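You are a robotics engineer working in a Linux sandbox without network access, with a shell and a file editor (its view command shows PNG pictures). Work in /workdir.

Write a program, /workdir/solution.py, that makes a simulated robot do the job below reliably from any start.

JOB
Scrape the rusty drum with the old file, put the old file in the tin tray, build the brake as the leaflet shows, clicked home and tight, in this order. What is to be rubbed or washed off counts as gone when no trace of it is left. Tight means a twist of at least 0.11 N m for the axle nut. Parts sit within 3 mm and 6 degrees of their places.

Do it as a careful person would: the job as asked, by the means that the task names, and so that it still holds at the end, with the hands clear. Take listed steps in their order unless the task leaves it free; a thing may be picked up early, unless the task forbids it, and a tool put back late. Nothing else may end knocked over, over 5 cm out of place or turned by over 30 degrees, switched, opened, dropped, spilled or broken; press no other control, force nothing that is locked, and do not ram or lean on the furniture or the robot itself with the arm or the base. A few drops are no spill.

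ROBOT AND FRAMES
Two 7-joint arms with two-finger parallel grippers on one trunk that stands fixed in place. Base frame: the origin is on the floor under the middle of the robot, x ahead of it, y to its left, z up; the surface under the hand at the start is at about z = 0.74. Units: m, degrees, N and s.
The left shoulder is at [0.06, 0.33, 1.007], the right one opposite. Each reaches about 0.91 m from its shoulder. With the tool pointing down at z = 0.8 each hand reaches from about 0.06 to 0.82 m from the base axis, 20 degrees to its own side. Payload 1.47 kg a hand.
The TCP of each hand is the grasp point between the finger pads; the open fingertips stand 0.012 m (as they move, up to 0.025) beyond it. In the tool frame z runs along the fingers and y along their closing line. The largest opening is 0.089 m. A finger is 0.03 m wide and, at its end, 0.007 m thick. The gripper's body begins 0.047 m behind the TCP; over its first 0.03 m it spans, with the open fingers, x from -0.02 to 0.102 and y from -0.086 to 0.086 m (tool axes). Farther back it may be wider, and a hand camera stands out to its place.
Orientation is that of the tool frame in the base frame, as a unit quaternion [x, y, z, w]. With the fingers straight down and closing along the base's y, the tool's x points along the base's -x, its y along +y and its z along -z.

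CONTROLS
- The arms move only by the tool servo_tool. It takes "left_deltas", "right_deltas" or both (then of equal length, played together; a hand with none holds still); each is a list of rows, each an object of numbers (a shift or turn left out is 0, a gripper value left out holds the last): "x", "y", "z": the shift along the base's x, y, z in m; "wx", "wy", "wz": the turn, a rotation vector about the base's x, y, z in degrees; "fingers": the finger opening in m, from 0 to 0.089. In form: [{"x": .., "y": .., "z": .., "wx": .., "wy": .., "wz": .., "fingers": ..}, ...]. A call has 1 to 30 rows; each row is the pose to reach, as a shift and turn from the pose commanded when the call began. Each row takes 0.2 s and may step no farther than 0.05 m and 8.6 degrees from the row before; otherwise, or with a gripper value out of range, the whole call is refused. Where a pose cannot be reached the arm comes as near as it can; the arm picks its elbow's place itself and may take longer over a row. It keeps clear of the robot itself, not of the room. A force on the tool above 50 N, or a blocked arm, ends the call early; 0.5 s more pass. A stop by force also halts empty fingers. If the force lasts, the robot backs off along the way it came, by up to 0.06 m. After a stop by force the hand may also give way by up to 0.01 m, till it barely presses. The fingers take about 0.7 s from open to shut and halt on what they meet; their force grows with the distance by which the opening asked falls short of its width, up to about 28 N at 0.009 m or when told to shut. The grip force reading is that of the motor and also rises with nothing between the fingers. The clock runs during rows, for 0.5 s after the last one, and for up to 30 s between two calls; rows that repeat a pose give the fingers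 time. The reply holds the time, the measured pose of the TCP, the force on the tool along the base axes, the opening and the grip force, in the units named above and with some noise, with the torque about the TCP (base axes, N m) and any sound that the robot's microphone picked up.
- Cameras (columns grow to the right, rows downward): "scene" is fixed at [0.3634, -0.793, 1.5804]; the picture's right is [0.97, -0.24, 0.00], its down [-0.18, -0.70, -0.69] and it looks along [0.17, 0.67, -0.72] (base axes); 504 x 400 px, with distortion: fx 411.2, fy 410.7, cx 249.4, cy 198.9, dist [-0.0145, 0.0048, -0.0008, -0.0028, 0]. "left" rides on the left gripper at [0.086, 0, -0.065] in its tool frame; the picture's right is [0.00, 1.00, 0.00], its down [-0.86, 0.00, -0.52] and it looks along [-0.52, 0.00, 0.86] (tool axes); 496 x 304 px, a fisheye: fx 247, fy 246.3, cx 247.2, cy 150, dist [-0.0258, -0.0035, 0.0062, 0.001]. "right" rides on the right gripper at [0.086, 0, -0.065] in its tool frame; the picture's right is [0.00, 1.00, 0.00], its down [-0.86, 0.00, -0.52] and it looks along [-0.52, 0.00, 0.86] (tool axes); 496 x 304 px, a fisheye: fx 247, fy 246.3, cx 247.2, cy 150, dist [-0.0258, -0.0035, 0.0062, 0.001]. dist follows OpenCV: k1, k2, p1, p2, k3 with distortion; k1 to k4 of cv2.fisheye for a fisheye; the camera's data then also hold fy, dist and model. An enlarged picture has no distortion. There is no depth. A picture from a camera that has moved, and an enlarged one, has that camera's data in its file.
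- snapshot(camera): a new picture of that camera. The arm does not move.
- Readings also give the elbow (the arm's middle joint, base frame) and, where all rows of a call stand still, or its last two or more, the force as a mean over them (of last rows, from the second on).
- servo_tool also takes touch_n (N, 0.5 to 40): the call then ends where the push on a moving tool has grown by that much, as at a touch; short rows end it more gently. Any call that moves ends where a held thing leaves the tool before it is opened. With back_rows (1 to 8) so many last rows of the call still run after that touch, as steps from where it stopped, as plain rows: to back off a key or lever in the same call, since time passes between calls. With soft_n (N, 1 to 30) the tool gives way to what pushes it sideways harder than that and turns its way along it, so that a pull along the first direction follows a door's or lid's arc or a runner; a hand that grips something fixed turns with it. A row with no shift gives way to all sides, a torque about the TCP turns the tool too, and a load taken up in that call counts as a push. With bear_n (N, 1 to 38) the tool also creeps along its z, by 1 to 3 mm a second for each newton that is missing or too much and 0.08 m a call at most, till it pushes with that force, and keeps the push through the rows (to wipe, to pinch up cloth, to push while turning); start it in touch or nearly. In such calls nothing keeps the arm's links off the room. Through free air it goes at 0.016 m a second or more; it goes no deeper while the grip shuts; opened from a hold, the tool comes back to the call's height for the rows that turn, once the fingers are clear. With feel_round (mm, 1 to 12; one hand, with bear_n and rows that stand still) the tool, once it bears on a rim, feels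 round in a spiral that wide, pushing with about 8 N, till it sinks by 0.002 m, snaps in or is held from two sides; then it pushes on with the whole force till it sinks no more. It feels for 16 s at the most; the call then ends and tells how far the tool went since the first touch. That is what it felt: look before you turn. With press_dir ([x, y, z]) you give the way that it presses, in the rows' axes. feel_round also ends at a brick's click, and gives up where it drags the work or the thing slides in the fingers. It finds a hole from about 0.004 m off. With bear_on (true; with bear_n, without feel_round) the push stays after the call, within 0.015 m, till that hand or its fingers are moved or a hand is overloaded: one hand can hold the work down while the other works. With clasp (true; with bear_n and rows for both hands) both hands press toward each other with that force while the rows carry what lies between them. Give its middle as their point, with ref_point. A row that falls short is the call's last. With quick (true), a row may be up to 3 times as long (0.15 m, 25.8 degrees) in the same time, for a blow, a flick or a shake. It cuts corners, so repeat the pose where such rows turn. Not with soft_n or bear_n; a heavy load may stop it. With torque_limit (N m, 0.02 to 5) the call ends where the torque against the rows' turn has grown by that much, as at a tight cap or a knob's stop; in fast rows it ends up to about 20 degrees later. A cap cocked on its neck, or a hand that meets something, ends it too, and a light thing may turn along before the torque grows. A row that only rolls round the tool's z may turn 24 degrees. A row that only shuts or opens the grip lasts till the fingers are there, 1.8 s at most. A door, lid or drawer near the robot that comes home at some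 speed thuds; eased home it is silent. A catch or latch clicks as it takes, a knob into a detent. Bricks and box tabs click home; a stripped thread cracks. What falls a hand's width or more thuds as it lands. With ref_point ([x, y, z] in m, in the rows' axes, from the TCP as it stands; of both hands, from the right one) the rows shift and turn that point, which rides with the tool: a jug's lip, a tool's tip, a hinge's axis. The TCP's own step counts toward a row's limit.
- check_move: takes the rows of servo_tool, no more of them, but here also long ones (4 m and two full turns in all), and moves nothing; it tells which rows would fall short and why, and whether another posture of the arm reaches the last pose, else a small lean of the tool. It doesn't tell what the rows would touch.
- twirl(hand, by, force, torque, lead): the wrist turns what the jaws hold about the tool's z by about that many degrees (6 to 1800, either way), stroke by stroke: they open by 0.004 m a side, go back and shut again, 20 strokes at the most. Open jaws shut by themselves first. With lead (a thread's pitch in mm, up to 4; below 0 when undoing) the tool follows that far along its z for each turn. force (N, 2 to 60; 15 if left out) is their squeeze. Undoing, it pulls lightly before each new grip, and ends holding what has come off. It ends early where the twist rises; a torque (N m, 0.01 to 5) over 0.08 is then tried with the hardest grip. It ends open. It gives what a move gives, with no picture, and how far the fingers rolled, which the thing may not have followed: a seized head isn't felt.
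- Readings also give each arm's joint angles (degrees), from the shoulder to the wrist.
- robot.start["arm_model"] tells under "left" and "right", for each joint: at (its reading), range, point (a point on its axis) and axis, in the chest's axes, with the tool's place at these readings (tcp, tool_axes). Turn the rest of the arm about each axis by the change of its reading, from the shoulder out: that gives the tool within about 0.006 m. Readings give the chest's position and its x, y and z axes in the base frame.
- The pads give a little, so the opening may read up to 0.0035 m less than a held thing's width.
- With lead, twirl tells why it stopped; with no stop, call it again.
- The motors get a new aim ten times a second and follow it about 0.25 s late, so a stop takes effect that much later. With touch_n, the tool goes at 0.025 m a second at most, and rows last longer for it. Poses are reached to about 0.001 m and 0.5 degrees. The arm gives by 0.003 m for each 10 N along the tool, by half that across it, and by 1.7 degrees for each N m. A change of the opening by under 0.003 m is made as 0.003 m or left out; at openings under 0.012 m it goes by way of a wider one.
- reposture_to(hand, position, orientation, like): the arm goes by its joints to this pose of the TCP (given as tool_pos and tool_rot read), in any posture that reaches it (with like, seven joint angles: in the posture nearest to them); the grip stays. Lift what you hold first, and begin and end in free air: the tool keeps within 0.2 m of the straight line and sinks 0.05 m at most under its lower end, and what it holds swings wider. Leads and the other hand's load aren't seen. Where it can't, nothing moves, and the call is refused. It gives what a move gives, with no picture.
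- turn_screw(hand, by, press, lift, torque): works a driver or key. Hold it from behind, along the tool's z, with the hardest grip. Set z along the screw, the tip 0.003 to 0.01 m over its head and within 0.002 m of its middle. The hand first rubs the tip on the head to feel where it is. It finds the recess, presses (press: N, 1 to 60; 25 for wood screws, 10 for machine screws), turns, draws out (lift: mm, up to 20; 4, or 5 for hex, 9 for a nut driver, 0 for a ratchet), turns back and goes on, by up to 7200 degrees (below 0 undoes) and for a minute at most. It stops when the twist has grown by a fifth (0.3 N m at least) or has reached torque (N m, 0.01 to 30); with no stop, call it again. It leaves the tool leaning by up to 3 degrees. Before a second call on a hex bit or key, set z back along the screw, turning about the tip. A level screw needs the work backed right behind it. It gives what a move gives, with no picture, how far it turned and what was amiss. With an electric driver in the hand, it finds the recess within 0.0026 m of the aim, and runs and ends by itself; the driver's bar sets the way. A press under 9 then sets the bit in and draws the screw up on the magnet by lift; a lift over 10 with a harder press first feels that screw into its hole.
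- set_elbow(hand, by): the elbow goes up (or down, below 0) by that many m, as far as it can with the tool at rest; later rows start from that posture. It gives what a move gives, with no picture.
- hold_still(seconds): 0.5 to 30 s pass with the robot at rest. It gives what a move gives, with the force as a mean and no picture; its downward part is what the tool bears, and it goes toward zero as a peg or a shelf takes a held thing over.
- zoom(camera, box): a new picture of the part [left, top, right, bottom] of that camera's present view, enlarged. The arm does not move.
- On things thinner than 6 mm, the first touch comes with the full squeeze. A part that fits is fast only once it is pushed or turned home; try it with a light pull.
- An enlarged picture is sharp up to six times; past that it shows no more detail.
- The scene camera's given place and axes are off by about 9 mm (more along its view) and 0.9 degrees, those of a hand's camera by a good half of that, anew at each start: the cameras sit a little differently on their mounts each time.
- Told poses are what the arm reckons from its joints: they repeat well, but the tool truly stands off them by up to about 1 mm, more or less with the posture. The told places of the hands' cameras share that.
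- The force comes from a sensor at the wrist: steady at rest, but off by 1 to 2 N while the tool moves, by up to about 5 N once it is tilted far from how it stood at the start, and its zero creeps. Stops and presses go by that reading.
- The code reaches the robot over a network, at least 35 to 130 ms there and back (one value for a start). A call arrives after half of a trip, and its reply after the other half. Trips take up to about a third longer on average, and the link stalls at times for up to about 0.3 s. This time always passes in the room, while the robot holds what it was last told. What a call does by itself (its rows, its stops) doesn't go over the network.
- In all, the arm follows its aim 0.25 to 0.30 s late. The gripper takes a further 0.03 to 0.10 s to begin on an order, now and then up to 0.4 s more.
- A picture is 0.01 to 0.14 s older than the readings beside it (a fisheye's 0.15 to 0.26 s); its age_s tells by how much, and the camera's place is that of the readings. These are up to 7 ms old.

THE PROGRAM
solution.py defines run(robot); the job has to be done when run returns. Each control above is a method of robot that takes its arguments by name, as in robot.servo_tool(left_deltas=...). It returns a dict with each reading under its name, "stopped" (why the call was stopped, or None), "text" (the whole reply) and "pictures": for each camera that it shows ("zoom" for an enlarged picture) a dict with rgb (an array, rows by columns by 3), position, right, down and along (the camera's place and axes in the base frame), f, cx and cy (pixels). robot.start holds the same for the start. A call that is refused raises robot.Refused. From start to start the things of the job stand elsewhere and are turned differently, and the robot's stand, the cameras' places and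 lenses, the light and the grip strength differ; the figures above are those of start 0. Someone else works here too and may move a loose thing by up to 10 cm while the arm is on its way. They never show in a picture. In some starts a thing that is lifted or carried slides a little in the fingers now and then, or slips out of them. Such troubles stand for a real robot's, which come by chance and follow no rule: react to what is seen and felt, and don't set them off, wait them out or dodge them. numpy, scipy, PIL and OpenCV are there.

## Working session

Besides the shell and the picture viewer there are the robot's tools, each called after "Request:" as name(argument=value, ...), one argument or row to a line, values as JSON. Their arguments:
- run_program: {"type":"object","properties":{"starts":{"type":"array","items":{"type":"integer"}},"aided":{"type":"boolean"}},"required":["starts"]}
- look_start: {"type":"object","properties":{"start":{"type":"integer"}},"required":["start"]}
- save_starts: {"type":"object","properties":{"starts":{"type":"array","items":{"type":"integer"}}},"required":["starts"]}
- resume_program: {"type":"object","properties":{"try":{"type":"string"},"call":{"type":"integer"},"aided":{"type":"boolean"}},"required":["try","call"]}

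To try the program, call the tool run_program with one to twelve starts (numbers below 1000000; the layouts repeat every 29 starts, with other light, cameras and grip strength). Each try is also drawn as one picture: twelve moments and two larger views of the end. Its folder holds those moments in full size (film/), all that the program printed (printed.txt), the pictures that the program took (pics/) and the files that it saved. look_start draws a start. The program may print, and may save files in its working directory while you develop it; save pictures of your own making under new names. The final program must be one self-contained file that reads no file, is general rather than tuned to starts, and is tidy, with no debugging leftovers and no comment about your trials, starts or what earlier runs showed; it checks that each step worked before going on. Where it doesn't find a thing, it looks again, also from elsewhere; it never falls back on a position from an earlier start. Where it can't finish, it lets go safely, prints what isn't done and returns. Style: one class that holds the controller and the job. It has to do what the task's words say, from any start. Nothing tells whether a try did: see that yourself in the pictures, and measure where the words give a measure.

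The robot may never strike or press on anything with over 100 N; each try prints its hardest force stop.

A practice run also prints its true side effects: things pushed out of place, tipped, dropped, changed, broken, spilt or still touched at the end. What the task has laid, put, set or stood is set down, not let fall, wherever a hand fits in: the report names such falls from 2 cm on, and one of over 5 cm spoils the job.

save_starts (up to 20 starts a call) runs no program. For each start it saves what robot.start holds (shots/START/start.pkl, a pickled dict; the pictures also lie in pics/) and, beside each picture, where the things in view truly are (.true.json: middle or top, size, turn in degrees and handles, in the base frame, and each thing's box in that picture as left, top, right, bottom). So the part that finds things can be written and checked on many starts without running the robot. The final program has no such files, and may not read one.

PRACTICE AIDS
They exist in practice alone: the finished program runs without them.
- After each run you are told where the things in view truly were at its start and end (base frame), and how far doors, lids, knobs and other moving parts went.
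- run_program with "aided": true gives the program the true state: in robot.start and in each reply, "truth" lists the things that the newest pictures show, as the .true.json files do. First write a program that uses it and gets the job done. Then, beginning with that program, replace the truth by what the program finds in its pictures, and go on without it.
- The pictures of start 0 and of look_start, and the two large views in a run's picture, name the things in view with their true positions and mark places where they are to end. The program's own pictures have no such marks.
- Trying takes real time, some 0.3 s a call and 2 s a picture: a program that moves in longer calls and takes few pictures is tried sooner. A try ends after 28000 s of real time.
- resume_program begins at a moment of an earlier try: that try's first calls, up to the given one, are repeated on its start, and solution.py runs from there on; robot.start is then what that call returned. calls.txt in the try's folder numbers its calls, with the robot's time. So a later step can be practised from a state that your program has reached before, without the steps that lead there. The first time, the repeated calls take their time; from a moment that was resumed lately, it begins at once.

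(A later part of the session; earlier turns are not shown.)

Request:
run_program(
  starts=[0,1,2,7,12,13,17,19],
)

```text
start 0: the program ran to its end; ended at 3220 s after 1966 calls; force stops 0; side effects: none; picture: runs/045_start0/film.png
truly, at the start (base frame, m): old file middle [0.381, 0.027, 0.752], turned 93.0 degrees; rusty drum middle [0.646, -0.298, 0.776], turned -160.0 degrees; tray top [0.452, -0.317, 0.744], turned -91.0 degrees; new brake shoe middle [0.519, 0.121, 0.755], turned 91.0 degrees; hold-down spring middle [0.382, 0.384, 0.747], turned 152.0 degrees; wheel bearing middle [0.719, 0.141, 0.746], turned -75.0 degrees; new brake shoe middle [0.864, 0.411, 0.755], turned -9.0 degrees; wheel bearing middle [0.748, 0.273, 0.758], turned 2.0 degrees; bearing spacer middle [0.554, 0.305, 0.772], turned 59.0 degrees; wheel cylinder middle [0.383, 0.226, 0.751], turned -105.0 degrees; return spring middle [0.625, 0.371, 0.757], turned 177.0 degrees; spring retainer middle [0.818, 0.184, 0.744], turned 71.0 degrees; return spring middle [0.607, 0.473, 0.751], turned 124.0 degrees; axle nut middle [0.701, 0.071, 0.746], turned 26.0 degrees; grease cap middle [0.541, 0.197, 0.764], turned 92.0 degrees; tin tray middle [0.452, -0.317, 0.75], turned -91.0 degrees
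truly, at the end (base frame, m): old file middle [0.452, -0.324, 0.756], turned 89.0 degrees; rusty drum middle [0.613, -0.061, 0.839], turned 133.0 degrees; tray top [0.452, -0.317, 0.744], turned -91.0 degrees; new brake shoe middle [0.613, -0.003, 0.815], turned 90.0 degrees; hold-down spring middle [0.613, 0.008, 0.823], turned 49.0 degrees; wheel bearing middle [0.613, -0.06, 0.87], turned -94.0 degrees; new brake shoe middle [0.613, -0.118, 0.815], turned -90.0 degrees; wheel bearing middle [0.613, -0.06, 0.818], turned 106.0 degrees; bearing spacer middle [0.613, -0.06, 0.844], turned 25.0 degrees; wheel cylinder middle [0.679, -0.06, 0.814], turned 90.0 degrees; return spring middle [0.653, -0.06, 0.817], turned -90.0 degrees; return spring middle [0.573, -0.06, 0.817], turned 90.0 degrees; axle nut middle [0.613, -0.06, 0.882], turned -90.0 degrees; grease cap middle [0.613, -0.06, 0.882], turned -120.0 degrees; tin tray middle [0.452, -0.317, 0.75], turned -91.0 degrees
Looking again: the drum is not held
Looking again: a thing slipped out of the fingers
Looking again: the drum does not go on
Looking again: a thing slipped out of the fingers
Looking again: not found: cap
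Done.
['== CHECKPOINT 18cap call 1509 t2550'] .#1966 t3220 repos r [ 338.4 -478.9 1067. ] F [ 1.2 -1.1 -0.5] M [16 20  0] w0.0 g23 n0

start 1: the program ran to its end; ended at 2502 s after 1410 calls; force stops 0; side effects: none; picture: runs/045_start1/film.png
truly, at the start (base frame, m): old file middle [0.397, 0.05, 0.752], turned -84.0 degrees; rusty drum middle [0.701, -0.163, 0.776], turned 14.0 degrees; tray top [0.458, -0.284, 0.744], turned -110.0 degrees; new brake shoe middle [0.519, 0.182, 0.755], turned 82.0 degrees; hold-down spring middle [0.41, 0.524, 0.747], turned 24.0 degrees; wheel bearing middle [0.837, 0.438, 0.746], turned 131.0 degrees; new brake shoe middle [0.753, 0.195, 0.755], turned 2.0 degrees; wheel bearing middle [0.573, 0.439, 0.758], turned -156.0 degrees; bearing spacer middle [0.724, 0.412, 0.772], turned 139.0 degrees; wheel cylinder middle [0.687, 0.3, 0.753], turned 21.0 degrees; return spring middle [0.546, 0.382, 0.757], turned 180.0 degrees; spring retainer middle [0.459, 0.39, 0.756], turned 99.0 degrees; return spring middle [0.37, 0.352, 0.745], turned -31.0 degrees; spring retainer middle [0.359, 0.453, 0.744], turned 177.0 degrees; axle nut middle [0.812, 0.32, 0.746], turned -47.0 degrees; grease cap middle [0.643, 0.588, 0.758], turned -93.0 degrees
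truly, at the end (base frame, m): old file middle [0.455, -0.29, 0.755], turned 70.0 degrees; rusty drum middle [0.613, 0.04, 0.839], turned -48.0 degrees; tray top [0.458, -0.284, 0.744], turned -110.0 degrees; new brake shoe middle [0.612, 0.097, 0.815], turned 90.0 degrees; hold-down spring middle [0.613, -0.03, 0.823], turned -52.0 degrees; wheel bearing middle [0.613, 0.04, 0.87], turned 86.0 degrees; new brake shoe middle [0.613, -0.017, 0.815], turned -90.0 degrees; wheel bearing middle [0.613, 0.04, 0.818], turned 161.0 degrees; bearing spacer middle [0.613, 0.04, 0.844], turned 96.0 degrees; wheel cylinder middle [0.679, 0.04, 0.814], turned 90.0 degrees; return spring middle [0.573, 0.04, 0.817], turned -90.0 degrees; spring retainer middle [0.613, 0.109, 0.835], turned -9.0 degrees; return spring middle [0.653, 0.04, 0.817], turned 90.0 degrees; spring retainer middle [0.613, -0.029, 0.835], turned 127.0 degrees; axle nut middle [0.613, 0.04, 0.882], turned -30.0 degrees; grease cap middle [0.613, 0.04, 0.882], turned -150.0 degrees
Looking again: a thing slipped out of the fingers
Looking again: a thing slipped out of the fingers
Done.
['== CHECKPOINT 18cap call 1361 t2431'] .#1410 t2502 repos l [ 340.8  479.4 1066.8] F [ 0.4  1.8 -0.9] M [-25   3   0] w0.0 g20 n0

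start 2: the program ran to its end; ended at 2279 s after 1277 calls; force stops 0; side effects: none; picture: runs/045_start2/film.png
truly, at the start (base frame, m): old file middle [0.319, -0.046, 0.752], turned 90.0 degrees; rusty drum middle [0.642, -0.411, 0.776], turned 126.0 degrees; tray top [0.414, -0.415, 0.744], turned -79.0 degrees; new brake shoe middle [0.341, 0.178, 0.755], turned -158.0 degrees; wheel bearing middle [0.836, 0.368, 0.746], turned -113.0 degrees; new brake shoe middle [0.615, 0.116, 0.755], turned -134.0 degrees; wheel bearing middle [0.468, 0.238, 0.758], turned -169.0 degrees; bearing spacer middle [0.477, 0.346, 0.772], turned -134.0 degrees; wheel cylinder middle [0.656, 0.352, 0.763], turned 2.0 degrees; return spring middle [0.463, 0.102, 0.745], turned -136.0 degrees; spring retainer middle [0.408, 0.446, 0.744], turned 113.0 degrees; return spring middle [0.34, 0.397, 0.745], turned -118.0 degrees; spring retainer middle [0.743, 0.096, 0.744], turned 94.0 degrees; axle nut middle [0.585, 0.319, 0.758], turned -44.0 degrees; grease cap middle [0.503, 0.462, 0.758], turned -14.0 degrees
truly, at the end (base frame, m): old file middle [0.414, -0.413, 0.756], turned -79.0 degrees; rusty drum middle [0.563, -0.06, 0.839], turned -145.0 degrees; tray top [0.414, -0.415, 0.744], turned -79.0 degrees; new brake shoe middle [0.563, -0.002, 0.815], turned 90.0 degrees; new brake shoe middle [0.563, -0.117, 0.815], turned -89.0 degrees; wheel bearing middle [0.563, -0.06, 0.818], turned -172.0 degrees; bearing spacer middle [0.563, -0.06, 0.844], turned 171.0 degrees; wheel cylinder middle [0.629, -0.06, 0.814], turned 90.0 degrees; return spring middle [0.603, -0.06, 0.817], turned 90.0 degrees; spring retainer middle [0.563, 0.009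, 0.835], turned -66.0 degrees; return spring middle [0.523, -0.06, 0.817], turned 90.0 degrees; axle nut middle [0.563, -0.06, 0.882], turned -90.0 degrees; grease cap middle [0.563, -0.06, 0.882], turned -133.0 degrees; tin tray middle [0.414, -0.415, 0.75], turned -79.0 degrees
Looking again: a thing slipped out of the fingers
Looking again: a thing slipped out of the fingers
Done.
['== CHECKPOINT 18cap call 1229 t2210'] .#1277 t2278 repos l [ 339.7  481.1 1067.2] F [-1.  -0.1 -0.9] M [  1 -14   0] w0.0 g21 n0

start 7: the program ran to its end; ended at 3001 s after 1698 calls; force stops 0; side effects: none; picture: runs/045_start7/film.png
truly, at the start (base frame, m): old file middle [0.379, 0.069, 0.752], turned -123.0 degrees; rusty drum middle [0.577, -0.276, 0.776], turned 117.0 degrees; tray top [0.378, -0.242, 0.744], turned -89.0 degrees; new brake shoe middle [0.438, 0.268, 0.755], turned 84.0 degrees; hold-down spring middle [0.53, 0.426, 0.759], turned 177.0 degrees; wheel bearing middle [0.564, 0.499, 0.758], turned -9.0 degrees; new brake shoe middle [0.695, 0.122, 0.755], turned 12.0 degrees; wheel bearing middle [0.82, 0.437, 0.746], turned -174.0 degrees; bearing spacer middle [0.546, 0.164, 0.76], turned -89.0 degrees; wheel cylinder middle [0.325, 0.499, 0.751], turned -77.0 degrees; return spring middle [0.351, 0.388, 0.749], turned 93.0 degrees; spring retainer middle [0.63, 0.382, 0.756], turned 149.0 degrees; return spring middle [0.413, 0.511, 0.757], turned 110.0 degrees; spring retainer middle [0.325, 0.238, 0.744], turned 89.0 degrees; axle nut middle [0.653, 0.54, 0.752], turned -100.0 degrees; grease cap middle [0.57, 0.333, 0.77], turned 109.0 degrees
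truly, at the end (base frame, m): old file middle [0.373, -0.251, 0.756], turned 92.0 degrees; rusty drum middle [0.563, 0.04, 0.839], turned -136.0 degrees; tray top [0.358, -0.245, 0.744], turned -81.0 degrees; new brake shoe middle [0.563, 0.098, 0.815], turned 90.0 degrees; wheel bearing middle [0.563, 0.04, 0.87], turned -49.0 degrees; new brake shoe middle [0.563, -0.018, 0.815], turned -90.0 degrees; bearing spacer middle [0.563, 0.04, 0.844], turned -159.0 degrees; wheel cylinder middle [0.629, 0.04, 0.814], turned -90.0 degrees; return spring middle [0.523, 0.04, 0.817], turned 90.0 degrees; return spring middle [0.603, 0.04, 0.817], turned 90.0 degrees; spring retainer middle [0.563, -0.029, 0.835], turned 54.0 degrees; axle nut middle [0.563, 0.04, 0.882], turned 90.0 degrees; grease cap middle [0.563, 0.04, 0.882], turned 88.0 degrees; tin tray middle [0.358, -0.245, 0.75], turned -81.0 degrees
Looking again: a thing slipped out of the fingers
Looking again: a thing slipped out of the fingers
Looking again: a thing slipped out of the fingers
Looking again: a thing slipped out of the fingers
Looking again: a thing slipped out of the fingers
Done.
['== CHECKPOINT 18cap call 1652 t2937'] .#1698 t3000 repos l [ 339.3  480.2 1067.5] F [ 2.1 -0.7 -0.3] M [15 37 -4] w0.0 g23 n0

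start 12: the program ran to its end; ended at 2259 s after 1257 calls; force stops 0; side effects: none; picture: runs/045_start12/film.png
truly, at the start (base frame, m): old file middle [0.315, 0.045, 0.752], turned -85.0 degrees; rusty drum middle [0.554, -0.203, 0.776], turned 11.0 degrees; tray top [0.348, -0.262, 0.744], turned -95.0 degrees; new brake shoe middle [0.39, 0.22, 0.755], turned -179.0 degrees; hold-down spring middle [0.422, 0.414, 0.759], turned 55.0 degrees; wheel bearing middle [0.728, 0.315, 0.746], turned 92.0 degrees; new brake shoe middle [0.659, 0.08, 0.755], turned 176.0 degrees; hold-down spring middle [0.503, 0.448, 0.759], turned 83.0 degrees; wheel bearing middle [0.619, 0.593, 0.746], turned 67.0 degrees; bearing spacer middle [0.549, 0.381, 0.772], turned 156.0 degrees; wheel cylinder middle [0.49, 0.577, 0.751], turned -164.0 degrees; return spring middle [0.341, 0.371, 0.757], turned 51.0 degrees; spring retainer middle [0.476, 0.224, 0.744], turned -145.0 degrees; return spring middle [0.439, 0.505, 0.757], turned -103.0 degrees; spring retainer middle [0.266, 0.308, 0.744], turned 166.0 degrees; axle nut middle [0.26, 0.389, 0.746], turned 113.0 degrees
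truly, at the end (base frame, m): old file middle [0.349, -0.25, 0.756], turned -95.0 degrees; rusty drum middle [0.513, 0.04, 0.839], turned -46.0 degrees; tray top [0.348, -0.262, 0.744], turned -95.0 degrees; new brake shoe middle [0.512, 0.098, 0.815], turned 90.0 degrees; hold-down spring middle [0.513, -0.029, 0.823], turned 143.0 degrees; wheel bearing middle [0.513, 0.04, 0.818], turned 58.0 degrees; new brake shoe middle [0.513, -0.018, 0.815], turned -90.0 degrees; hold-down spring middle [0.514, 0.108, 0.823], turned -26.0 degrees; wheel bearing middle [0.513, 0.04, 0.87], turned 11.0 degrees; bearing spacer middle [0.513, 0.04, 0.844], turned 127.0 degrees; wheel cylinder middle [0.579, 0.04, 0.814], turned 90.0 degrees; return spring middle [0.553, 0.04, 0.817], turned 90.0 degrees; spring retainer middle [0.513, 0.109, 0.835], turned -160.0 degrees; return spring middle [0.473, 0.04, 0.817], turned -90.0 degrees; spring retainer middle [0.513, -0.029, 0.835], turned 125.0 degrees; axle nut middle [0.513, 0.04, 0.882], turned 90.0 degrees
Done.
['== CHECKPOINT 18cap call 1207 t2191'] .#1257 t2259 repos l [ 339.7  480.8 1066.7] F [-0.3 -1.2  1.5] M [21 -4  2] w0.0 g21 n0

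start 13: the program ran to its end; ended at 2611 s after 1520 calls; force stops 0; side effects: none; picture: runs/045_start13/film.png
truly, at the start (base frame, m): old file middle [0.443, -0.062, 0.752], turned -56.0 degrees; rusty drum middle [0.667, -0.373, 0.776], turned 30.0 degrees; tray top [0.421, -0.379, 0.744], turned -97.0 degrees; new brake shoe middle [0.538, 0.098, 0.755], turned -89.0 degrees; hold-down spring middle [0.405, 0.411, 0.747], turned 24.0 degrees; wheel bearing middle [0.713, 0.266, 0.758], turned 82.0 degrees; new brake shoe middle [0.718, 0.12, 0.755], turned 90.0 degrees; wheel bearing middle [0.78, 0.37, 0.752], turned 44.0 degrees; bearing spacer middle [0.66, 0.2, 0.76], turned 115.0 degrees; wheel cylinder middle [0.617, 0.454, 0.751], turned -178.0 degrees; return spring middle [0.506, 0.456, 0.745], turned -8.0 degrees; spring retainer middle [0.481, 0.339, 0.756], turned 41.0 degrees; return spring middle [0.51, 0.266, 0.757], turned 1.0 degrees; spring retainer middle [0.394, 0.257, 0.744], turned 162.0 degrees; axle nut middle [0.797, 0.462, 0.746], turned 104.0 degrees; grease cap middle [0.79, 0.202, 0.758], turned 176.0 degrees
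truly, at the end (base frame, m): old file middle [0.422, -0.374, 0.756], turned -97.0 degrees; rusty drum middle [0.613, -0.061, 0.839], turned -36.0 degrees; tray top [0.421, -0.379, 0.744], turned -97.0 degrees; new brake shoe middle [0.614, -0.118, 0.815], turned -90.0 degrees; hold-down spring middle [0.613, -0.13, 0.823], turned -54.0 degrees; wheel bearing middle [0.613, -0.06, 0.87], turned 74.0 degrees; new brake shoe middle [0.614, -0.002, 0.815], turned 90.0 degrees; wheel bearing middle [0.613, -0.06, 0.818], turned 45.0 degrees; bearing spacer middle [0.613, -0.06, 0.844], turned -179.0 degrees; wheel cylinder middle [0.679, -0.06, 0.814], turned 90.0 degrees; return spring middle [0.573, -0.06, 0.817], turned 90.0 degrees; spring retainer middle [0.613, -0.129, 0.835], turned -81.0 degrees; return spring middle [0.653, -0.06, 0.817], turned 90.0 degrees; spring retainer middle [0.613, 0.009, 0.835], turned -174.0 degrees; grease cap middle [0.613, -0.06, 0.882], turned 150.0 degrees; tin tray middle [0.421, -0.379, 0.75], turned -97.0 degrees
Looking again: a thing slipped out of the fingers
Done.
['== CHECKPOINT 18cap call 1469 t2535'] .#1520 t2610 repos r [ 339.6 -481.6 1065.4] F [1.7 2.  0.3] M [-28  26   2] w0.0 g21 n0

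start 17: the program ran to its end; ended at 2106 s after 1200 calls; force stops 0; side effects: none; picture: runs/045_start17/film.png
truly, at the start (base frame, m): old file middle [0.363, 0.046, 0.752], turned -114.0 degrees; rusty drum middle [0.576, -0.287, 0.776], turned 38.0 degrees; tray top [0.337, -0.294, 0.744], turned -77.0 degrees; new brake shoe middle [0.319, 0.239, 0.755], turned 115.0 degrees; hold-down spring middle [0.444, 0.389, 0.759], turned 15.0 degrees; wheel bearing middle [0.669, 0.598, 0.746], turned 89.0 degrees; new brake shoe middle [0.538, 0.195, 0.755], turned 96.0 degrees; hold-down spring middle [0.347, 0.528, 0.759], turned 112.0 degrees; wheel bearing middle [0.536, 0.355, 0.758], turned -124.0 degrees; bearing spacer middle [0.466, 0.579, 0.76], turned -48.0 degrees; wheel cylinder middle [0.704, 0.341, 0.751], turned -95.0 degrees; return spring middle [0.302, 0.428, 0.745], turned -98.0 degrees; spring retainer middle [0.62, 0.339, 0.756], turned -9.0 degrees; return spring middle [0.527, 0.482, 0.757], turned 130.0 degrees; spring retainer middle [0.252, 0.481, 0.744], turned -161.0 degrees; axle nut middle [0.37, 0.395, 0.758], turned -109.0 degrees
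truly, at the end (base frame, m): old file middle [0.335, -0.286, 0.756], turned -78.0 degrees; rusty drum middle [0.513, 0.04, 0.839], turned -46.0 degrees; tray top [0.337, -0.294, 0.744], turned -77.0 degrees; new brake shoe middle [0.513, -0.018, 0.815], turned -90.0 degrees; wheel bearing middle [0.513, 0.04, 0.818], turned 35.0 degrees; new brake shoe middle [0.514, 0.098, 0.815], turned 90.0 degrees; hold-down spring middle [0.513, -0.028, 0.823], turned -55.0 degrees; wheel bearing middle [0.513, 0.04, 0.87], turned -166.0 degrees; bearing spacer middle [0.513, 0.04, 0.844], turned -105.0 degrees; wheel cylinder middle [0.579, 0.04, 0.814], turned 90.0 degrees; return spring middle [0.473, 0.04, 0.817], turned -90.0 degrees; return spring middle [0.553, 0.04, 0.817], turned 90.0 degrees; spring retainer middle [0.513, -0.029, 0.835], turned 82.0 degrees; axle nut middle [0.513, 0.04, 0.882], turned 90.0 degrees; grease cap middle [0.513, 0.04, 0.882], turned 96.0 degrees; tin tray middle [0.337, -0.294, 0.75], turned -77.0 degrees
Done.
['== CHECKPOINT 18cap call 1154 t2044'] .#1200 t2106 repos l [ 340.3  479.2 1067.1] F [-0.6 -0.1 -0.8] M [ 7 -8  2] w0.0 g23 n0

start 19: the program ran to its end; ended at 2236 s after 1285 calls; force stops 0; side effects: none; picture: runs/045_start19/film.png
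truly, at the start (base frame, m): old file middle [0.346, -0.104, 0.752], turned -108.0 degrees; rusty drum middle [0.651, -0.379, 0.776], turned -84.0 degrees; tray top [0.414, -0.446, 0.744], turned -103.0 degrees; new brake shoe middle [0.385, 0.101, 0.755], turned -112.0 degrees; hold-down spring middle [0.513, 0.143, 0.747], turned -90.0 degrees; wheel bearing middle [0.431, 0.429, 0.746], turned -21.0 degrees; new brake shoe middle [0.684, 0.089, 0.755], turned -100.0 degrees; hold-down spring middle [0.465, -0.007, 0.747], turned -91.0 degrees; wheel bearing middle [0.863, 0.233, 0.746], turned 30.0 degrees; bearing spacer middle [0.661, 0.014, 0.76], turned 64.0 degrees; wheel cylinder middle [0.753, 0.367, 0.751], turned -37.0 degrees; return spring middle [0.342, 0.351, 0.745], turned 79.0 degrees; spring retainer middle [0.639, 0.245, 0.756], turned 175.0 degrees; return spring middle [0.451, 0.342, 0.757], turned 156.0 degrees; spring retainer middle [0.337, 0.195, 0.744], turned 73.0 degrees; axle nut middle [0.536, 0.213, 0.758], turned -140.0 degrees
truly, at the end (base frame, m): old file middle [0.416, -0.442, 0.756], turned -103.0 degrees; rusty drum middle [0.562, -0.111, 0.839], turned 32.0 degrees; tray top [0.414, -0.446, 0.744], turned -103.0 degrees; new brake shoe middle [0.563, -0.052, 0.815], turned 90.0 degrees; hold-down spring middle [0.563, -0.041, 0.823], turned -154.0 degrees; wheel bearing middle [0.563, -0.11, 0.87], turned -91.0 degrees; new brake shoe middle [0.563, -0.168, 0.815], turned -90.0 degrees; hold-down spring middle [0.563, -0.18, 0.823], turned -109.0 degrees; wheel bearing middle [0.563, -0.111, 0.818], turned 3.0 degrees; bearing spacer middle [0.563, -0.11, 0.844], turned 4.0 degrees; return spring middle [0.523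, -0.11, 0.817], turned 90.0 degrees; spring retainer middle [0.563, -0.179, 0.835], turned 126.0 degrees; return spring middle [0.603, -0.11, 0.817], turned 90.0 degrees; spring retainer middle [0.563, -0.041, 0.835], turned 51.0 degrees; axle nut middle [0.563, -0.11, 0.882], turned 151.0 degrees; grease cap middle [0.563, -0.11, 0.882], turned 29.0 degrees
Looking again: the drum is not held
Done.
['== CHECKPOINT 18cap call 1234 t2160'] .#1285 t2236 repos r [ 340.9 -480.5 1068.3] F [-1.2  0.6  0.7] M [-12 -17  -3] w0.0 g22 n0
```

```bash
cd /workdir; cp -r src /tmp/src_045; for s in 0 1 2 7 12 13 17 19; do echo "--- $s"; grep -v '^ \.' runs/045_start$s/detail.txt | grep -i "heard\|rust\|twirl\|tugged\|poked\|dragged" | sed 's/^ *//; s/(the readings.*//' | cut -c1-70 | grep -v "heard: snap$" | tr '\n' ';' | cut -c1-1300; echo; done
```

```text
--- 0
poked cylinder True;poked spring True;poked spring True;poked retainer True;poked retainer True;#1490 twirl: fingers rolled: 600.0 | strokes: 5;#1495 twirl: fingers rolled: 600.0 | strokes: 4;#1500 twirl: fingers rolled: 380.0 | strokes: 3 | stopped: the grip sh;#1505 twirl: fingers rolled: 561.0 | strokes: 6 | stopped: the twist a;#1521 repos: heard: thud | stopped (left hand): the held thing left th;poked cap True;

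--- 1
poked cylinder True;poked spring True;poked spring True;poked retainer True;poked retainer True;#1343 twirl: fingers rolled: 600.0 | strokes: 5;#1347 twirl: fingers rolled: 600.0 | strokes: 5;#1352 twirl: fingers rolled: 600.0 | strokes: 4;#1357 twirl: fingers rolled: 330.0 | strokes: 4 | stopped: the twist a;poked cap True;

--- 2
poked cylinder True;poked spring True;poked spring True;#1206 twirl: fingers rolled: 600.0 | strokes: 5;#1211 twirl: fingers rolled: 600.0 | strokes: 5;#1216 twirl: fingers rolled: 600.0 | strokes: 5;#1221 twirl: fingers rolled: 178.0 | strokes: 4 | stopped: it turns to;#1225 twirl: fingers rolled: 82.0 | strokes: 3 | stopped: the twist at;poked cap True;

--- 7
poked cylinder True;poked spring True;poked spring True;dragged False coil [476.9 411.8 758.6];dragged True cap [558.  353.8 772.6];poked retainer True;poked retainer True;#1633 twirl: fingers rolled: 600.0 | strokes: 5;#1638 twirl: fingers rolled: 600.0 | strokes: 5;#1643 twirl: fingers rolled: 600.0 | strokes: 5;#1648 twirl: fingers rolled: 343.0 | strokes: 5 | stopped: the twist a;poked cap True;

--- 12
poked cylinder True;poked spring True;poked spring True;poked retainer True;#1190 twirl: fingers rolled: 600.0 | strokes: 5;#1195 twirl: fingers rolled: 600.0 | strokes: 5;#1200 twirl: fingers rolled: 600.0 | strokes: 4;#1203 twirl: fingers rolled: 318.0 | strokes: 4 | stopped: the twist a;poked cap True;

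--- 13
poked cylinder True;poked spring True;poked spring True;poked retainer True;#1452 twirl: fingers rolled: 600.0 | strokes: 5;#1457 twirl: fingers rolled: 600.0 | strokes: 4;#1462 twirl: fingers rolled: 600.0 | strokes: 5;#1465 twirl: fingers rolled: 346.0 | strokes: 5 | stopped: the twist a;poked cap True;

--- 17
poked cylinder True;poked spring True;poked spring True;poked retainer True;poked retainer True;#1130 twirl: fingers rolled: 600.0 | strokes: 5;#1135 twirl: fingers rolled: 600.0 | strokes: 5;#1140 twirl: fingers rolled: 600.0 | strokes: 5;#1145 twirl: fingers rolled: 191.0 | strokes: 4 | stopped: it turns to;#1150 twirl: fingers rolled: 63.0 | strokes: 3 | stopped: the twist at;poked cap True;

--- 19
poked cylinder True;poked spring True;poked spring True;poked retainer True;#1216 twirl: fingers rolled: 600.0 | strokes: 5;#1220 twirl: fingers rolled: 600.0 | strokes: 5;#1225 twirl: fingers rolled: 600.0 | strokes: 5;#1230 twirl: fingers rolled: 333.0 | strokes: 5 | stopped: the twist a;poked cap True;
```

```bash
cd /workdir; cat src/66_drum.py
```

```text
    # ------------------------------------------------------------ moving the drum
    # It is too heavy for one hand, so it is dragged and tipped over on the table, and only carried with both.

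    def clearance(self, drum, centres):
        """How far the drum's rim stays from everything else when it stands at each of these centres."""
        points = self.obstacles(drum)
        return KDTree(points[points[:, 2] < self.table + 80, :2]).query(np.array(centres)[..., :2])[0] - 97.5

    def hold_on(self, hand, drum, grip):
        """The tool's pose for this grip, after a look at the drum; standing on edge, it may have rolled."""
        if abs(drum["pose"][2, 2]) > 0.5:
            pose, borne = self.glance(hand, drum, (1.5, 1.5, 0.5, 0.5, 0.5, 1))
        else:
            skin = apply(drum["pose"], self.shapes["drum"]["skin"])
            axes = frame(Z, drum["pose"][:3, 2], skin[skin[:, 2].argmin()])
            pose, borne = self.glance(hand, drum, (4, 6, 0.6, 4, 1, 2), axes, 3, (8, 0, 0))
        return placed(drum["pose"] @ grip, apply(pose if (borne or 0) > 0.42 else drum["pose"], grip[:3, 3]))

    def grab(self, hand, drum, grip, width, back=45):
        """Takes hold of the drum with this grip, on a part of it that is this thick, without pushing it."""
        self.fingers(hand, opened(width, 14))
        for farther in (0, 8, -8):
            self.travel(hand, drawn_back(drum["pose"] @ grip, back + farther))
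            tool = self.hold_on(hand, drum, grip)
            self.align(hand, drawn_back(tool, back - 10))
            free = self.force(hand)
            with suppress(Surprise):
                self.reach(hand, tool)
                self.fingers(hand, 0)
                if abs(self.width(hand) - width) < 3.5:
                    return self.unload(hand, free)
                self.release(hand, width)
        raise Surprise("the drum is not held")

    def release(self, hand, width, back=55):
        self.fingers(hand, opened(width, 14))
        self.follow({hand: between(self.aim[hand], drawn_back(self.aim[hand], back), 15)})

    def drag_drum(self, goal, slack):
        """Draws the drum by its hub to the goal, a pose on the table, and turns a stud toward the goal's x, within the slack."""
        hand = "right"
        for tries_left in range(5, -1, -1):
            drum = self.examine_big("drum", 115, 0)
            pose, level = drum["pose"], 35.5 if drum["pose"][2, 2] < 0 else 47.5
            way, spin = (goal - pose)[:3, 3] * [1, 1, 0], wrap(heading(goal[:3, 0]) - heading(pose[:3, 0]), 90)
            if norm(way) < 5 and abs(spin) < slack or not tries_left:
                return drum
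            bends = [np.zeros(3)] if norm(way) > 2 * abs(spin) else list(max(25, abs(spin)) * compass(np.arange(0, 360, 30)))
            bend = max(bends, key=lambda bend: self.clearance(drum, pose[:3, 3] + way / 2 + bend))
            count = int(max(norm(way) + 2 * norm(bend), 3 * abs(spin)) / 6) + 4
            moves = np.array([shift((way + 3 * unit(way)) * k + bend * np.sin(np.pi * k)) @ turn(spin * k * Z, pose[:3, 3])
                              for k in np.linspace(0, 1, count)])
            angles = grid(heading(pose[:3, 0]) + np.arange(0, 360, 15), (0, 10, 20))
            tools = [placed(downward(yaw, pitch), np.r_[pose[:2, 3], 0]) @ shift(0, 0, 12 - fingertip(52)) for yaw, pitch in angles]
            tools = [lifted(tool, self.table + level - apply(tool, corners_of(hand_boxes(52)[:1]))[:, 2].min()) for tool in tools]
            fair = [self.room(tool, hand_boxes(66), self.obstacles(), 2) > 1 for tool in tools]
            paths = [[drawn_back(tool, 45), *(moves[[0, count // 2, -1]] @ tool)] for tool in tools]
            tool = tools[self.choose("drag the drum", hand, paths, np.where(fair, angles[:, 1] / 5, np.inf), hand_boxes(66),
                                     self.obstacles(drum))]
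            self.grab(hand, drum, inv(pose) @ tool, 52)
            tool, free = self.aim[hand], self.force(hand)
            self.follow({hand: [lifted(tool, 2.5), *(lifted(move @ tool, 5) for move in moves), *[moves[-1] @ tool] * 2]})
            self.unload(hand, free)
            self.release(hand, 52)
            drum["pose"] = moves[-1] @ pose

    def tipping(self, drum, foot, gaps=(5, 3, 1.5)):
        """The grips on rim, side stud and top stud by which the drum is tipped over from this pose on the table."""
        poses, points = foot @ roll_over(), self.obstacles(drum)
        rims = [inv(OPEN_UP) @ placed(downward(90, pitch), (-93.5, 0, 60 + pitch / 4)) for pitch in (0, 10, 20)]
        rim = rims[self.choose("tip the drum", "right", [poses[:85:21] @ grip for grip in rims], np.arange(3.0),
                               hand_boxes(22), points)]
        out = Y * np.sign(apply(inv(poses[84]), self.arm["left"]["shoulder"])[1])
        outward = heading(apply(poses[84], STUD * out) - self.arm["left"]["shoulder"])
        sides = [stud_grip(out, unit(compass(outward + yaw) - slope * Z) @ poses[84, :3, :3], side)
                 for yaw, slope, side in grid((-10, 0, 10, 20, 30), (0.25, 0.35, 0.5, 0.7), (-1, 1))]
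        paths = [[drawn_back(poses[84] @ grip, back) for back in (0, 55)] for grip in sides]
        near = np.vstack([points, apply(poses[84], self.shapes["drum"]["skin"])])
        sides = [(cost, sides[i]) for cost, i in self.easiest("left", paths, 0, hand_boxes(24), near)]
        tops = [stud_grip(-X, (turn(-yaw * Z) @ turn(-slope * Y))[:3, :3] @ -Z, -1)
                for yaw, slope in grid(np.arange(-24, 25, 6), (48, 42, 36))]
        paths = [[drawn_back(poses[84] @ grip, 45), *(poses[84::24] @ grip), drawn_back(poses[180] @ grip, 20)] for grip in tops]
        tops = [(cost, tops[i]) for cost, i in self.easiest("right", paths, 0, hand_boxes(24), points, 10)]
        for gap in gaps:
            _, side, top = easiest_pair(sides, tops, 55, gap)
            if side is not None:
                return poses, rim, side, top
        raise Trouble("there is no way to lower the drum")

    def stand_drum(self):
        """Draws the drum to where it is near enough to be scraped and has room to be tipped over."""
        (drum,) = self.all("drum")
        feet = [self.on_bench(x, -240) @ turn(yaw * Z) for x, yaw in grid(np.arange(-20, 101, 10), (-90, -82, -98))]
        gaps = [self.clearance(drum, apply(foot, grid(spaced(0, 170, 20), [0], [0]))).min() for foot in feet]
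        for i in np.argsort(np.arange(len(feet)) / 10 - np.minimum(gaps, 22)):
            with suppress(Trouble):
                self.tipping(drum, shift(6, -4, 0) @ feet[i], [5])
                break
        else:
            raise Trouble("there is no room to turn the drum over")
        return self.drag_drum(feet[i], 3)

    def turn_drum(self):
        """Turns the drum studs up: the right hand tips it on edge, the left one steadies it, the right one lowers it."""
        if self.all("drum")[0]["pose"][2, 2] > 0:
            return
        drum = self.stand_drum()
        spin = wrap(heading(drum["pose"][:3, 0]) + 90, 90) - 90
        poses, rim, side, top = self.tipping(drum, shift(drum["pose"][:2, 3], self.table) @ turn(spin * Z))
        drum["pose"] = poses[0]
        self.grab("right", drum, rim, 7.3)
        poses = self.aim["right"] @ inv(poses[0] @ rim) @ poses
        path = [lifted(poses[tilt] @ rim, -np.interp(tilt, (20, 50), (0.5, 2.5))) for tilt in (*range(2, 40, 2), *range(42, 85, 3))]
        self.follow({"right": path})
        drum["pose"] = poses[84]
        try:
            self.grab("left", drum, side, 9.4, 55)
            self.release("right", 7.3)
            self.grab("right", drum, top, 9.4)
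        except Trouble:
            if self.width("right") > 12:
                self.grab("right", drum, rim, 7.3)
                self.release("left", 9.4, 90)
            self.follow({"right": between(self.aim["right"], path[-1], 5) + path[::-1]})
            self.release("right", 7.3)
            drum["pose"] = poses[0]
            raise
        self.release("left", 9.4, 90)
        off = shift((self.aim["right"] - poses[84] @ top)[:2, 3], 0)
        self.follow({"right": [off @ pose @ top for pose in poses[87::3]] + [lifted(off @ poses[180] @ top, -2)] * 2})
        self.release("right", 9.4)
        drum["pose"] = off @ poses[180]
        self.park("left")
        self.examine_big("drum", 115, 0)

    def carrying(self, drum, start, goal):
        """Grips on opposite studs by which both hands can carry the drum from start to goal, and their cost."""
        poses, options = np.array([start, lifted(start, 175), lifted(goal, 112), goal]), {}
        points = np.vstack([self.obstacles(drum), apply(start, self.shapes["drum"]["skin"])])
        for hand, out in ("left", Y), ("right", -Y):
            grips = np.array([stud_grip(out, turn(yaw * Z)[:3, :3] @ unit(-out * slope - Z), 1)
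                              for yaw, slope in grid(np.arange(-60, 61, 15), (0.5, 0.75, 1, 1.3))])
            paths = np.array([[drawn_back(start @ grip, 45), *(poses @ grip), drawn_back(goal @ grip, 45)] for grip in grips])
            lever = norm((drawn_back(paths, 110)[..., :3, 3] - self.arm[hand]["shoulder"])[..., :2]).max(1)
            options[hand] = [(cost, grips[i]) for cost, i in self.easiest(
                hand, paths, (np.maximum(lever - 650, 0) / 40) ** 2, hand_boxes(24), points)]
        cost, *grips = easiest_pair(options["left"], options["right"], 45, 5)
        return cost, dict(zip(options, grips))

    def carry(self, drum, goal, step=6, **options):
        """Takes the drum, which both hands hold, straight to the goal, slowly enough for a stretched arm to keep up."""
        way, grips = between(drum["pose"], goal, step), {hand: inv(drum["pose"]) @ aim for hand, aim in self.aim.items()}
        self.follow({hand: [pose @ grip for pose in way] for hand, grip in grips.items()}, **options)
        drum["pose"] = placed(goal, np.mean([apply(self.aim[hand], inv(grip)[:3, 3]) for hand, grip in grips.items()], 0))

    def check_carried(self, drum):
        """Looks with both cameras how the drum truly hangs."""
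        seen = [self.glance(hand, drum, (3, 3, 4, 2, 2, 2), span=8) for hand in self.arm]
        steps = [np.r_[(pose - drum["pose"])[:3, 3], twist(drum["pose"], pose)] for pose, borne in seen if (borne or 0) > 0.45]
        if steps:
            step = np.mean(steps, 0)
            drum["pose"] = shift(step[:3]) @ turn(step[3:], drum["pose"][:3, 3]) @ drum["pose"]

    def lower_drum(self, drum, goal):
        """Lowers the carried drum over the spindle, and feels about wherever it comes to rest early."""
        for height in (98, 98, 50):
            self.carry(drum, lifted(goal, height))
            self.check_carried(drum)
        self.carry(drum, lifted(goal, 40))
        offsets, lowest = [], np.inf
        while True:
            self.carry(drum, placed(goal, np.r_[drum["pose"][:2, 3], goal[2, 3] - 4]), 4, touch_n=8)
            short = (drum["pose"] - goal)[2, 3]
            if short < lowest - 2:
                centre, lowest = drum["pose"][:3, 3].copy(), short
                offsets = [radius * compass(way) for radius, way in grid((1.2, 2.4), (0, 180, 90, 270, 45, 225, 135, 315))]
            if short < 3.5 or not offsets:
                return short < 3.5
            self.carry(drum, placed(goal, centre + offsets.pop(0) + 3 * Z))

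    def lift_drum(self, drum, start, goal):
        """Carries the drum onto the spindle, or back if it does not go on; tells which."""
        self.carry(drum, lifted(start, 15), 3)
        self.carry(drum, lifted(start, 175))
        self.carry(drum, lifted(goal, 112))
        if self.lower_drum(drum, goal):
            return True
        for pose in lifted(goal, 112), lifted(start, 175), lifted(start, 20):
            self.carry(drum, pose)
        self.carry(drum, lifted(start, -10), 4, touch_n=8)
        return False

    def mount_drum(self, place):
        """Brings the drum next to the plate, lifts it by two studs and sets it on."""
        self.turn_drum()
        (drum,), goal = self.all("drum"), self.plate @ place
        spots = [self.on_bench(*radius * compass(way)[:2]) for radius, way in grid((212, 225), np.arange(-130, -69, 10))]
        spots = [spot for spot in spots if self.clearance(drum, np.linspace(spot[:3, 3], drum["pose"][:3, 3], 12)).min()
                 > min(8, self.clearance(drum, drum["pose"][:3, 3]) - 1) and self.clearance(drum, spot[:3, 3]) > 8]
        least, spot = min(((self.carrying(drum, spot, goal)[0], spot) for spot in spots), key=lambda option: option[0],
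                          default=(np.inf, None))
        for slack in (20, 6):
            if np.isfinite(least):
                drum = self.drag_drum(spot, slack)
            yaw = heading(drum["pose"][:3, 0])
            start = drum["pose"] = drum["pose"] @ turn((wrap(yaw, 90) - yaw) * Z)
            goal = placed(start, goal[:3, 3])
            cost, grips = self.carrying(drum, start, goal)
            if cost < least + 1.5:
                break
        if not np.isfinite(cost):
            raise Trouble("there is no way to lift the drum")
        self.park("left")
        for hand in ("right", "left"):
            self.grab(hand, drum, grips[hand], 9.4)
        free = {hand: self.force(hand) for hand in grips}
        try:
            seated = self.lift_drum(drum, start, goal)
        except Surprise:
            for hand in grips:
                if self.width(hand) > 5:
                    self.move(hand, placed(self.tool(hand), np.r_[self.tool(hand)[:2, 3], self.table + 70]), touch_n=12)
            raise
        self.carry(drum, lifted(drum["pose"], -3), 1)
        for hand in grips:
            self.unload(hand, free[hand])
        for hand in grips:
            self.release(hand, 9.4)
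        drum["pose"] = goal if seated else start
        if not seated:
            raise Surprise("the drum does not go on")
        drum["fixed"] = True
```

```bash
cd /workdir; for s in 0 1 2 7 12 13 17 19; do echo "$s: snaps $(grep -c 'heard: .*snap' runs/045_start$s/detail.txt); $(grep 'twirl:' runs/045_start$s/detail.txt | tail -1 | sed 's/.*stopped: //' | cut -c1-150)"; done; grep 'twirl:' runs/045_start2/detail.txt | tail -2 | cut -c1-330; grep 'twirl:' runs/045_start0/detail.txt | tail -2 | cut -c1-330; echo; grep -v '^ \.\|posture off\|examine' runs/045_start0/detail.txt | sed -n '/CHECKPOINT [0-9]*turn_drum/,/CHECKPOINT [0-9]*cylinder/p' | cut -c1-170 | head -40
```

```text
0: snaps 6; the twist at the wrist rose to the torque asked for
1: snaps 6; the twist at the wrist rose to the torque asked for
2: snaps 6; the twist at the wrist rose to the torque asked for
7: snaps 6; the twist at the wrist rose to the torque asked for
12: snaps 6; the twist at the wrist rose to the torque asked for
13: snaps 6; the twist at the wrist rose to the torque asked for
17: snaps 6; the twist at the wrist rose to the torque asked for
19: snaps 6; the twist at the wrist rose to the torque asked for
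   #1221 twirl: fingers rolled: 178.0 | strokes: 4 | stopped: it turns too hard, or the strokes slip, at about 0.11 N m
   #1225 twirl: fingers rolled: 82.0 | strokes: 3 | stopped: the twist at the wrist rose to the torque asked for
   #1500 twirl: fingers rolled: 380.0 | strokes: 3 | stopped: the grip shut on nothing
   #1505 twirl: fingers rolled: 561.0 | strokes: 6 | stopped: the twist at the wrist rose to the torque asked for

== CHECKPOINT 3turn_drum call 422 t843
   [82] drum [   9.9 -238.8   13.2] yaw -1.3
   [84] glance drum [ 0.7  1.  -0.1] [0.  0.  0.1] q 0.27
   [85] glance drum [ 0.6  1.5 -0.1] [ 0.1 -0.1 -0.1] q 0.26
   [86] glance drum [ 0.1  1.4 -0.1] [0.  0.1 0.1] q 0.25
Looking again: the drum is not held
#502 t936 surveyed
   [99] drum [  56.1 -213.9   13. ] yaw -1.8
   [101] glance drum [0.1 0.4 0.3] [-0.   0.   0.1] q 0.83
#518 t968 grabbed right off [-0.2  0.2  0.4] [ 0.1  0.1 -0.2] F [ 0.8 -0.4 -0.3] w 51.6
   [102] drum [   9.2 -239.8   13. ] yaw 0.3
   [104] glance drum [0.7 0.6 0.2] [-0.1 -0.1  0.1] q 0.86
#543 t1001 grabbed right off [-0.3 -0.1 -0.5] [-0.7  0.2 -0.2] F [ 0.3 -0.2 -0.6] w 7.3
   [105] glance drum [-1.7 -1.9 -0.2] [-0.2 -2.2  0. ] q 0.48
#558 t1028 grabbed left off [-0.1  0.7 -0.8] [0.2 0.  0.2] F [1.2 0.7 0. ] w 9.2
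   [106] glance drum [ 0.4 -1.  -0.6] [-0.1 -0.2  0.3] q 0.57
#572 t1048 grabbed right off [ 0.1 -0.4  0.5] [ 0.2 -0.5  0.1] F [ 0.8  0.9 -0.1] w 9.7
   [107] drum [   9.  -406.7  -60.2] yaw 92.3
== CHECKPOINT 4cylinder call 588 t1078
```

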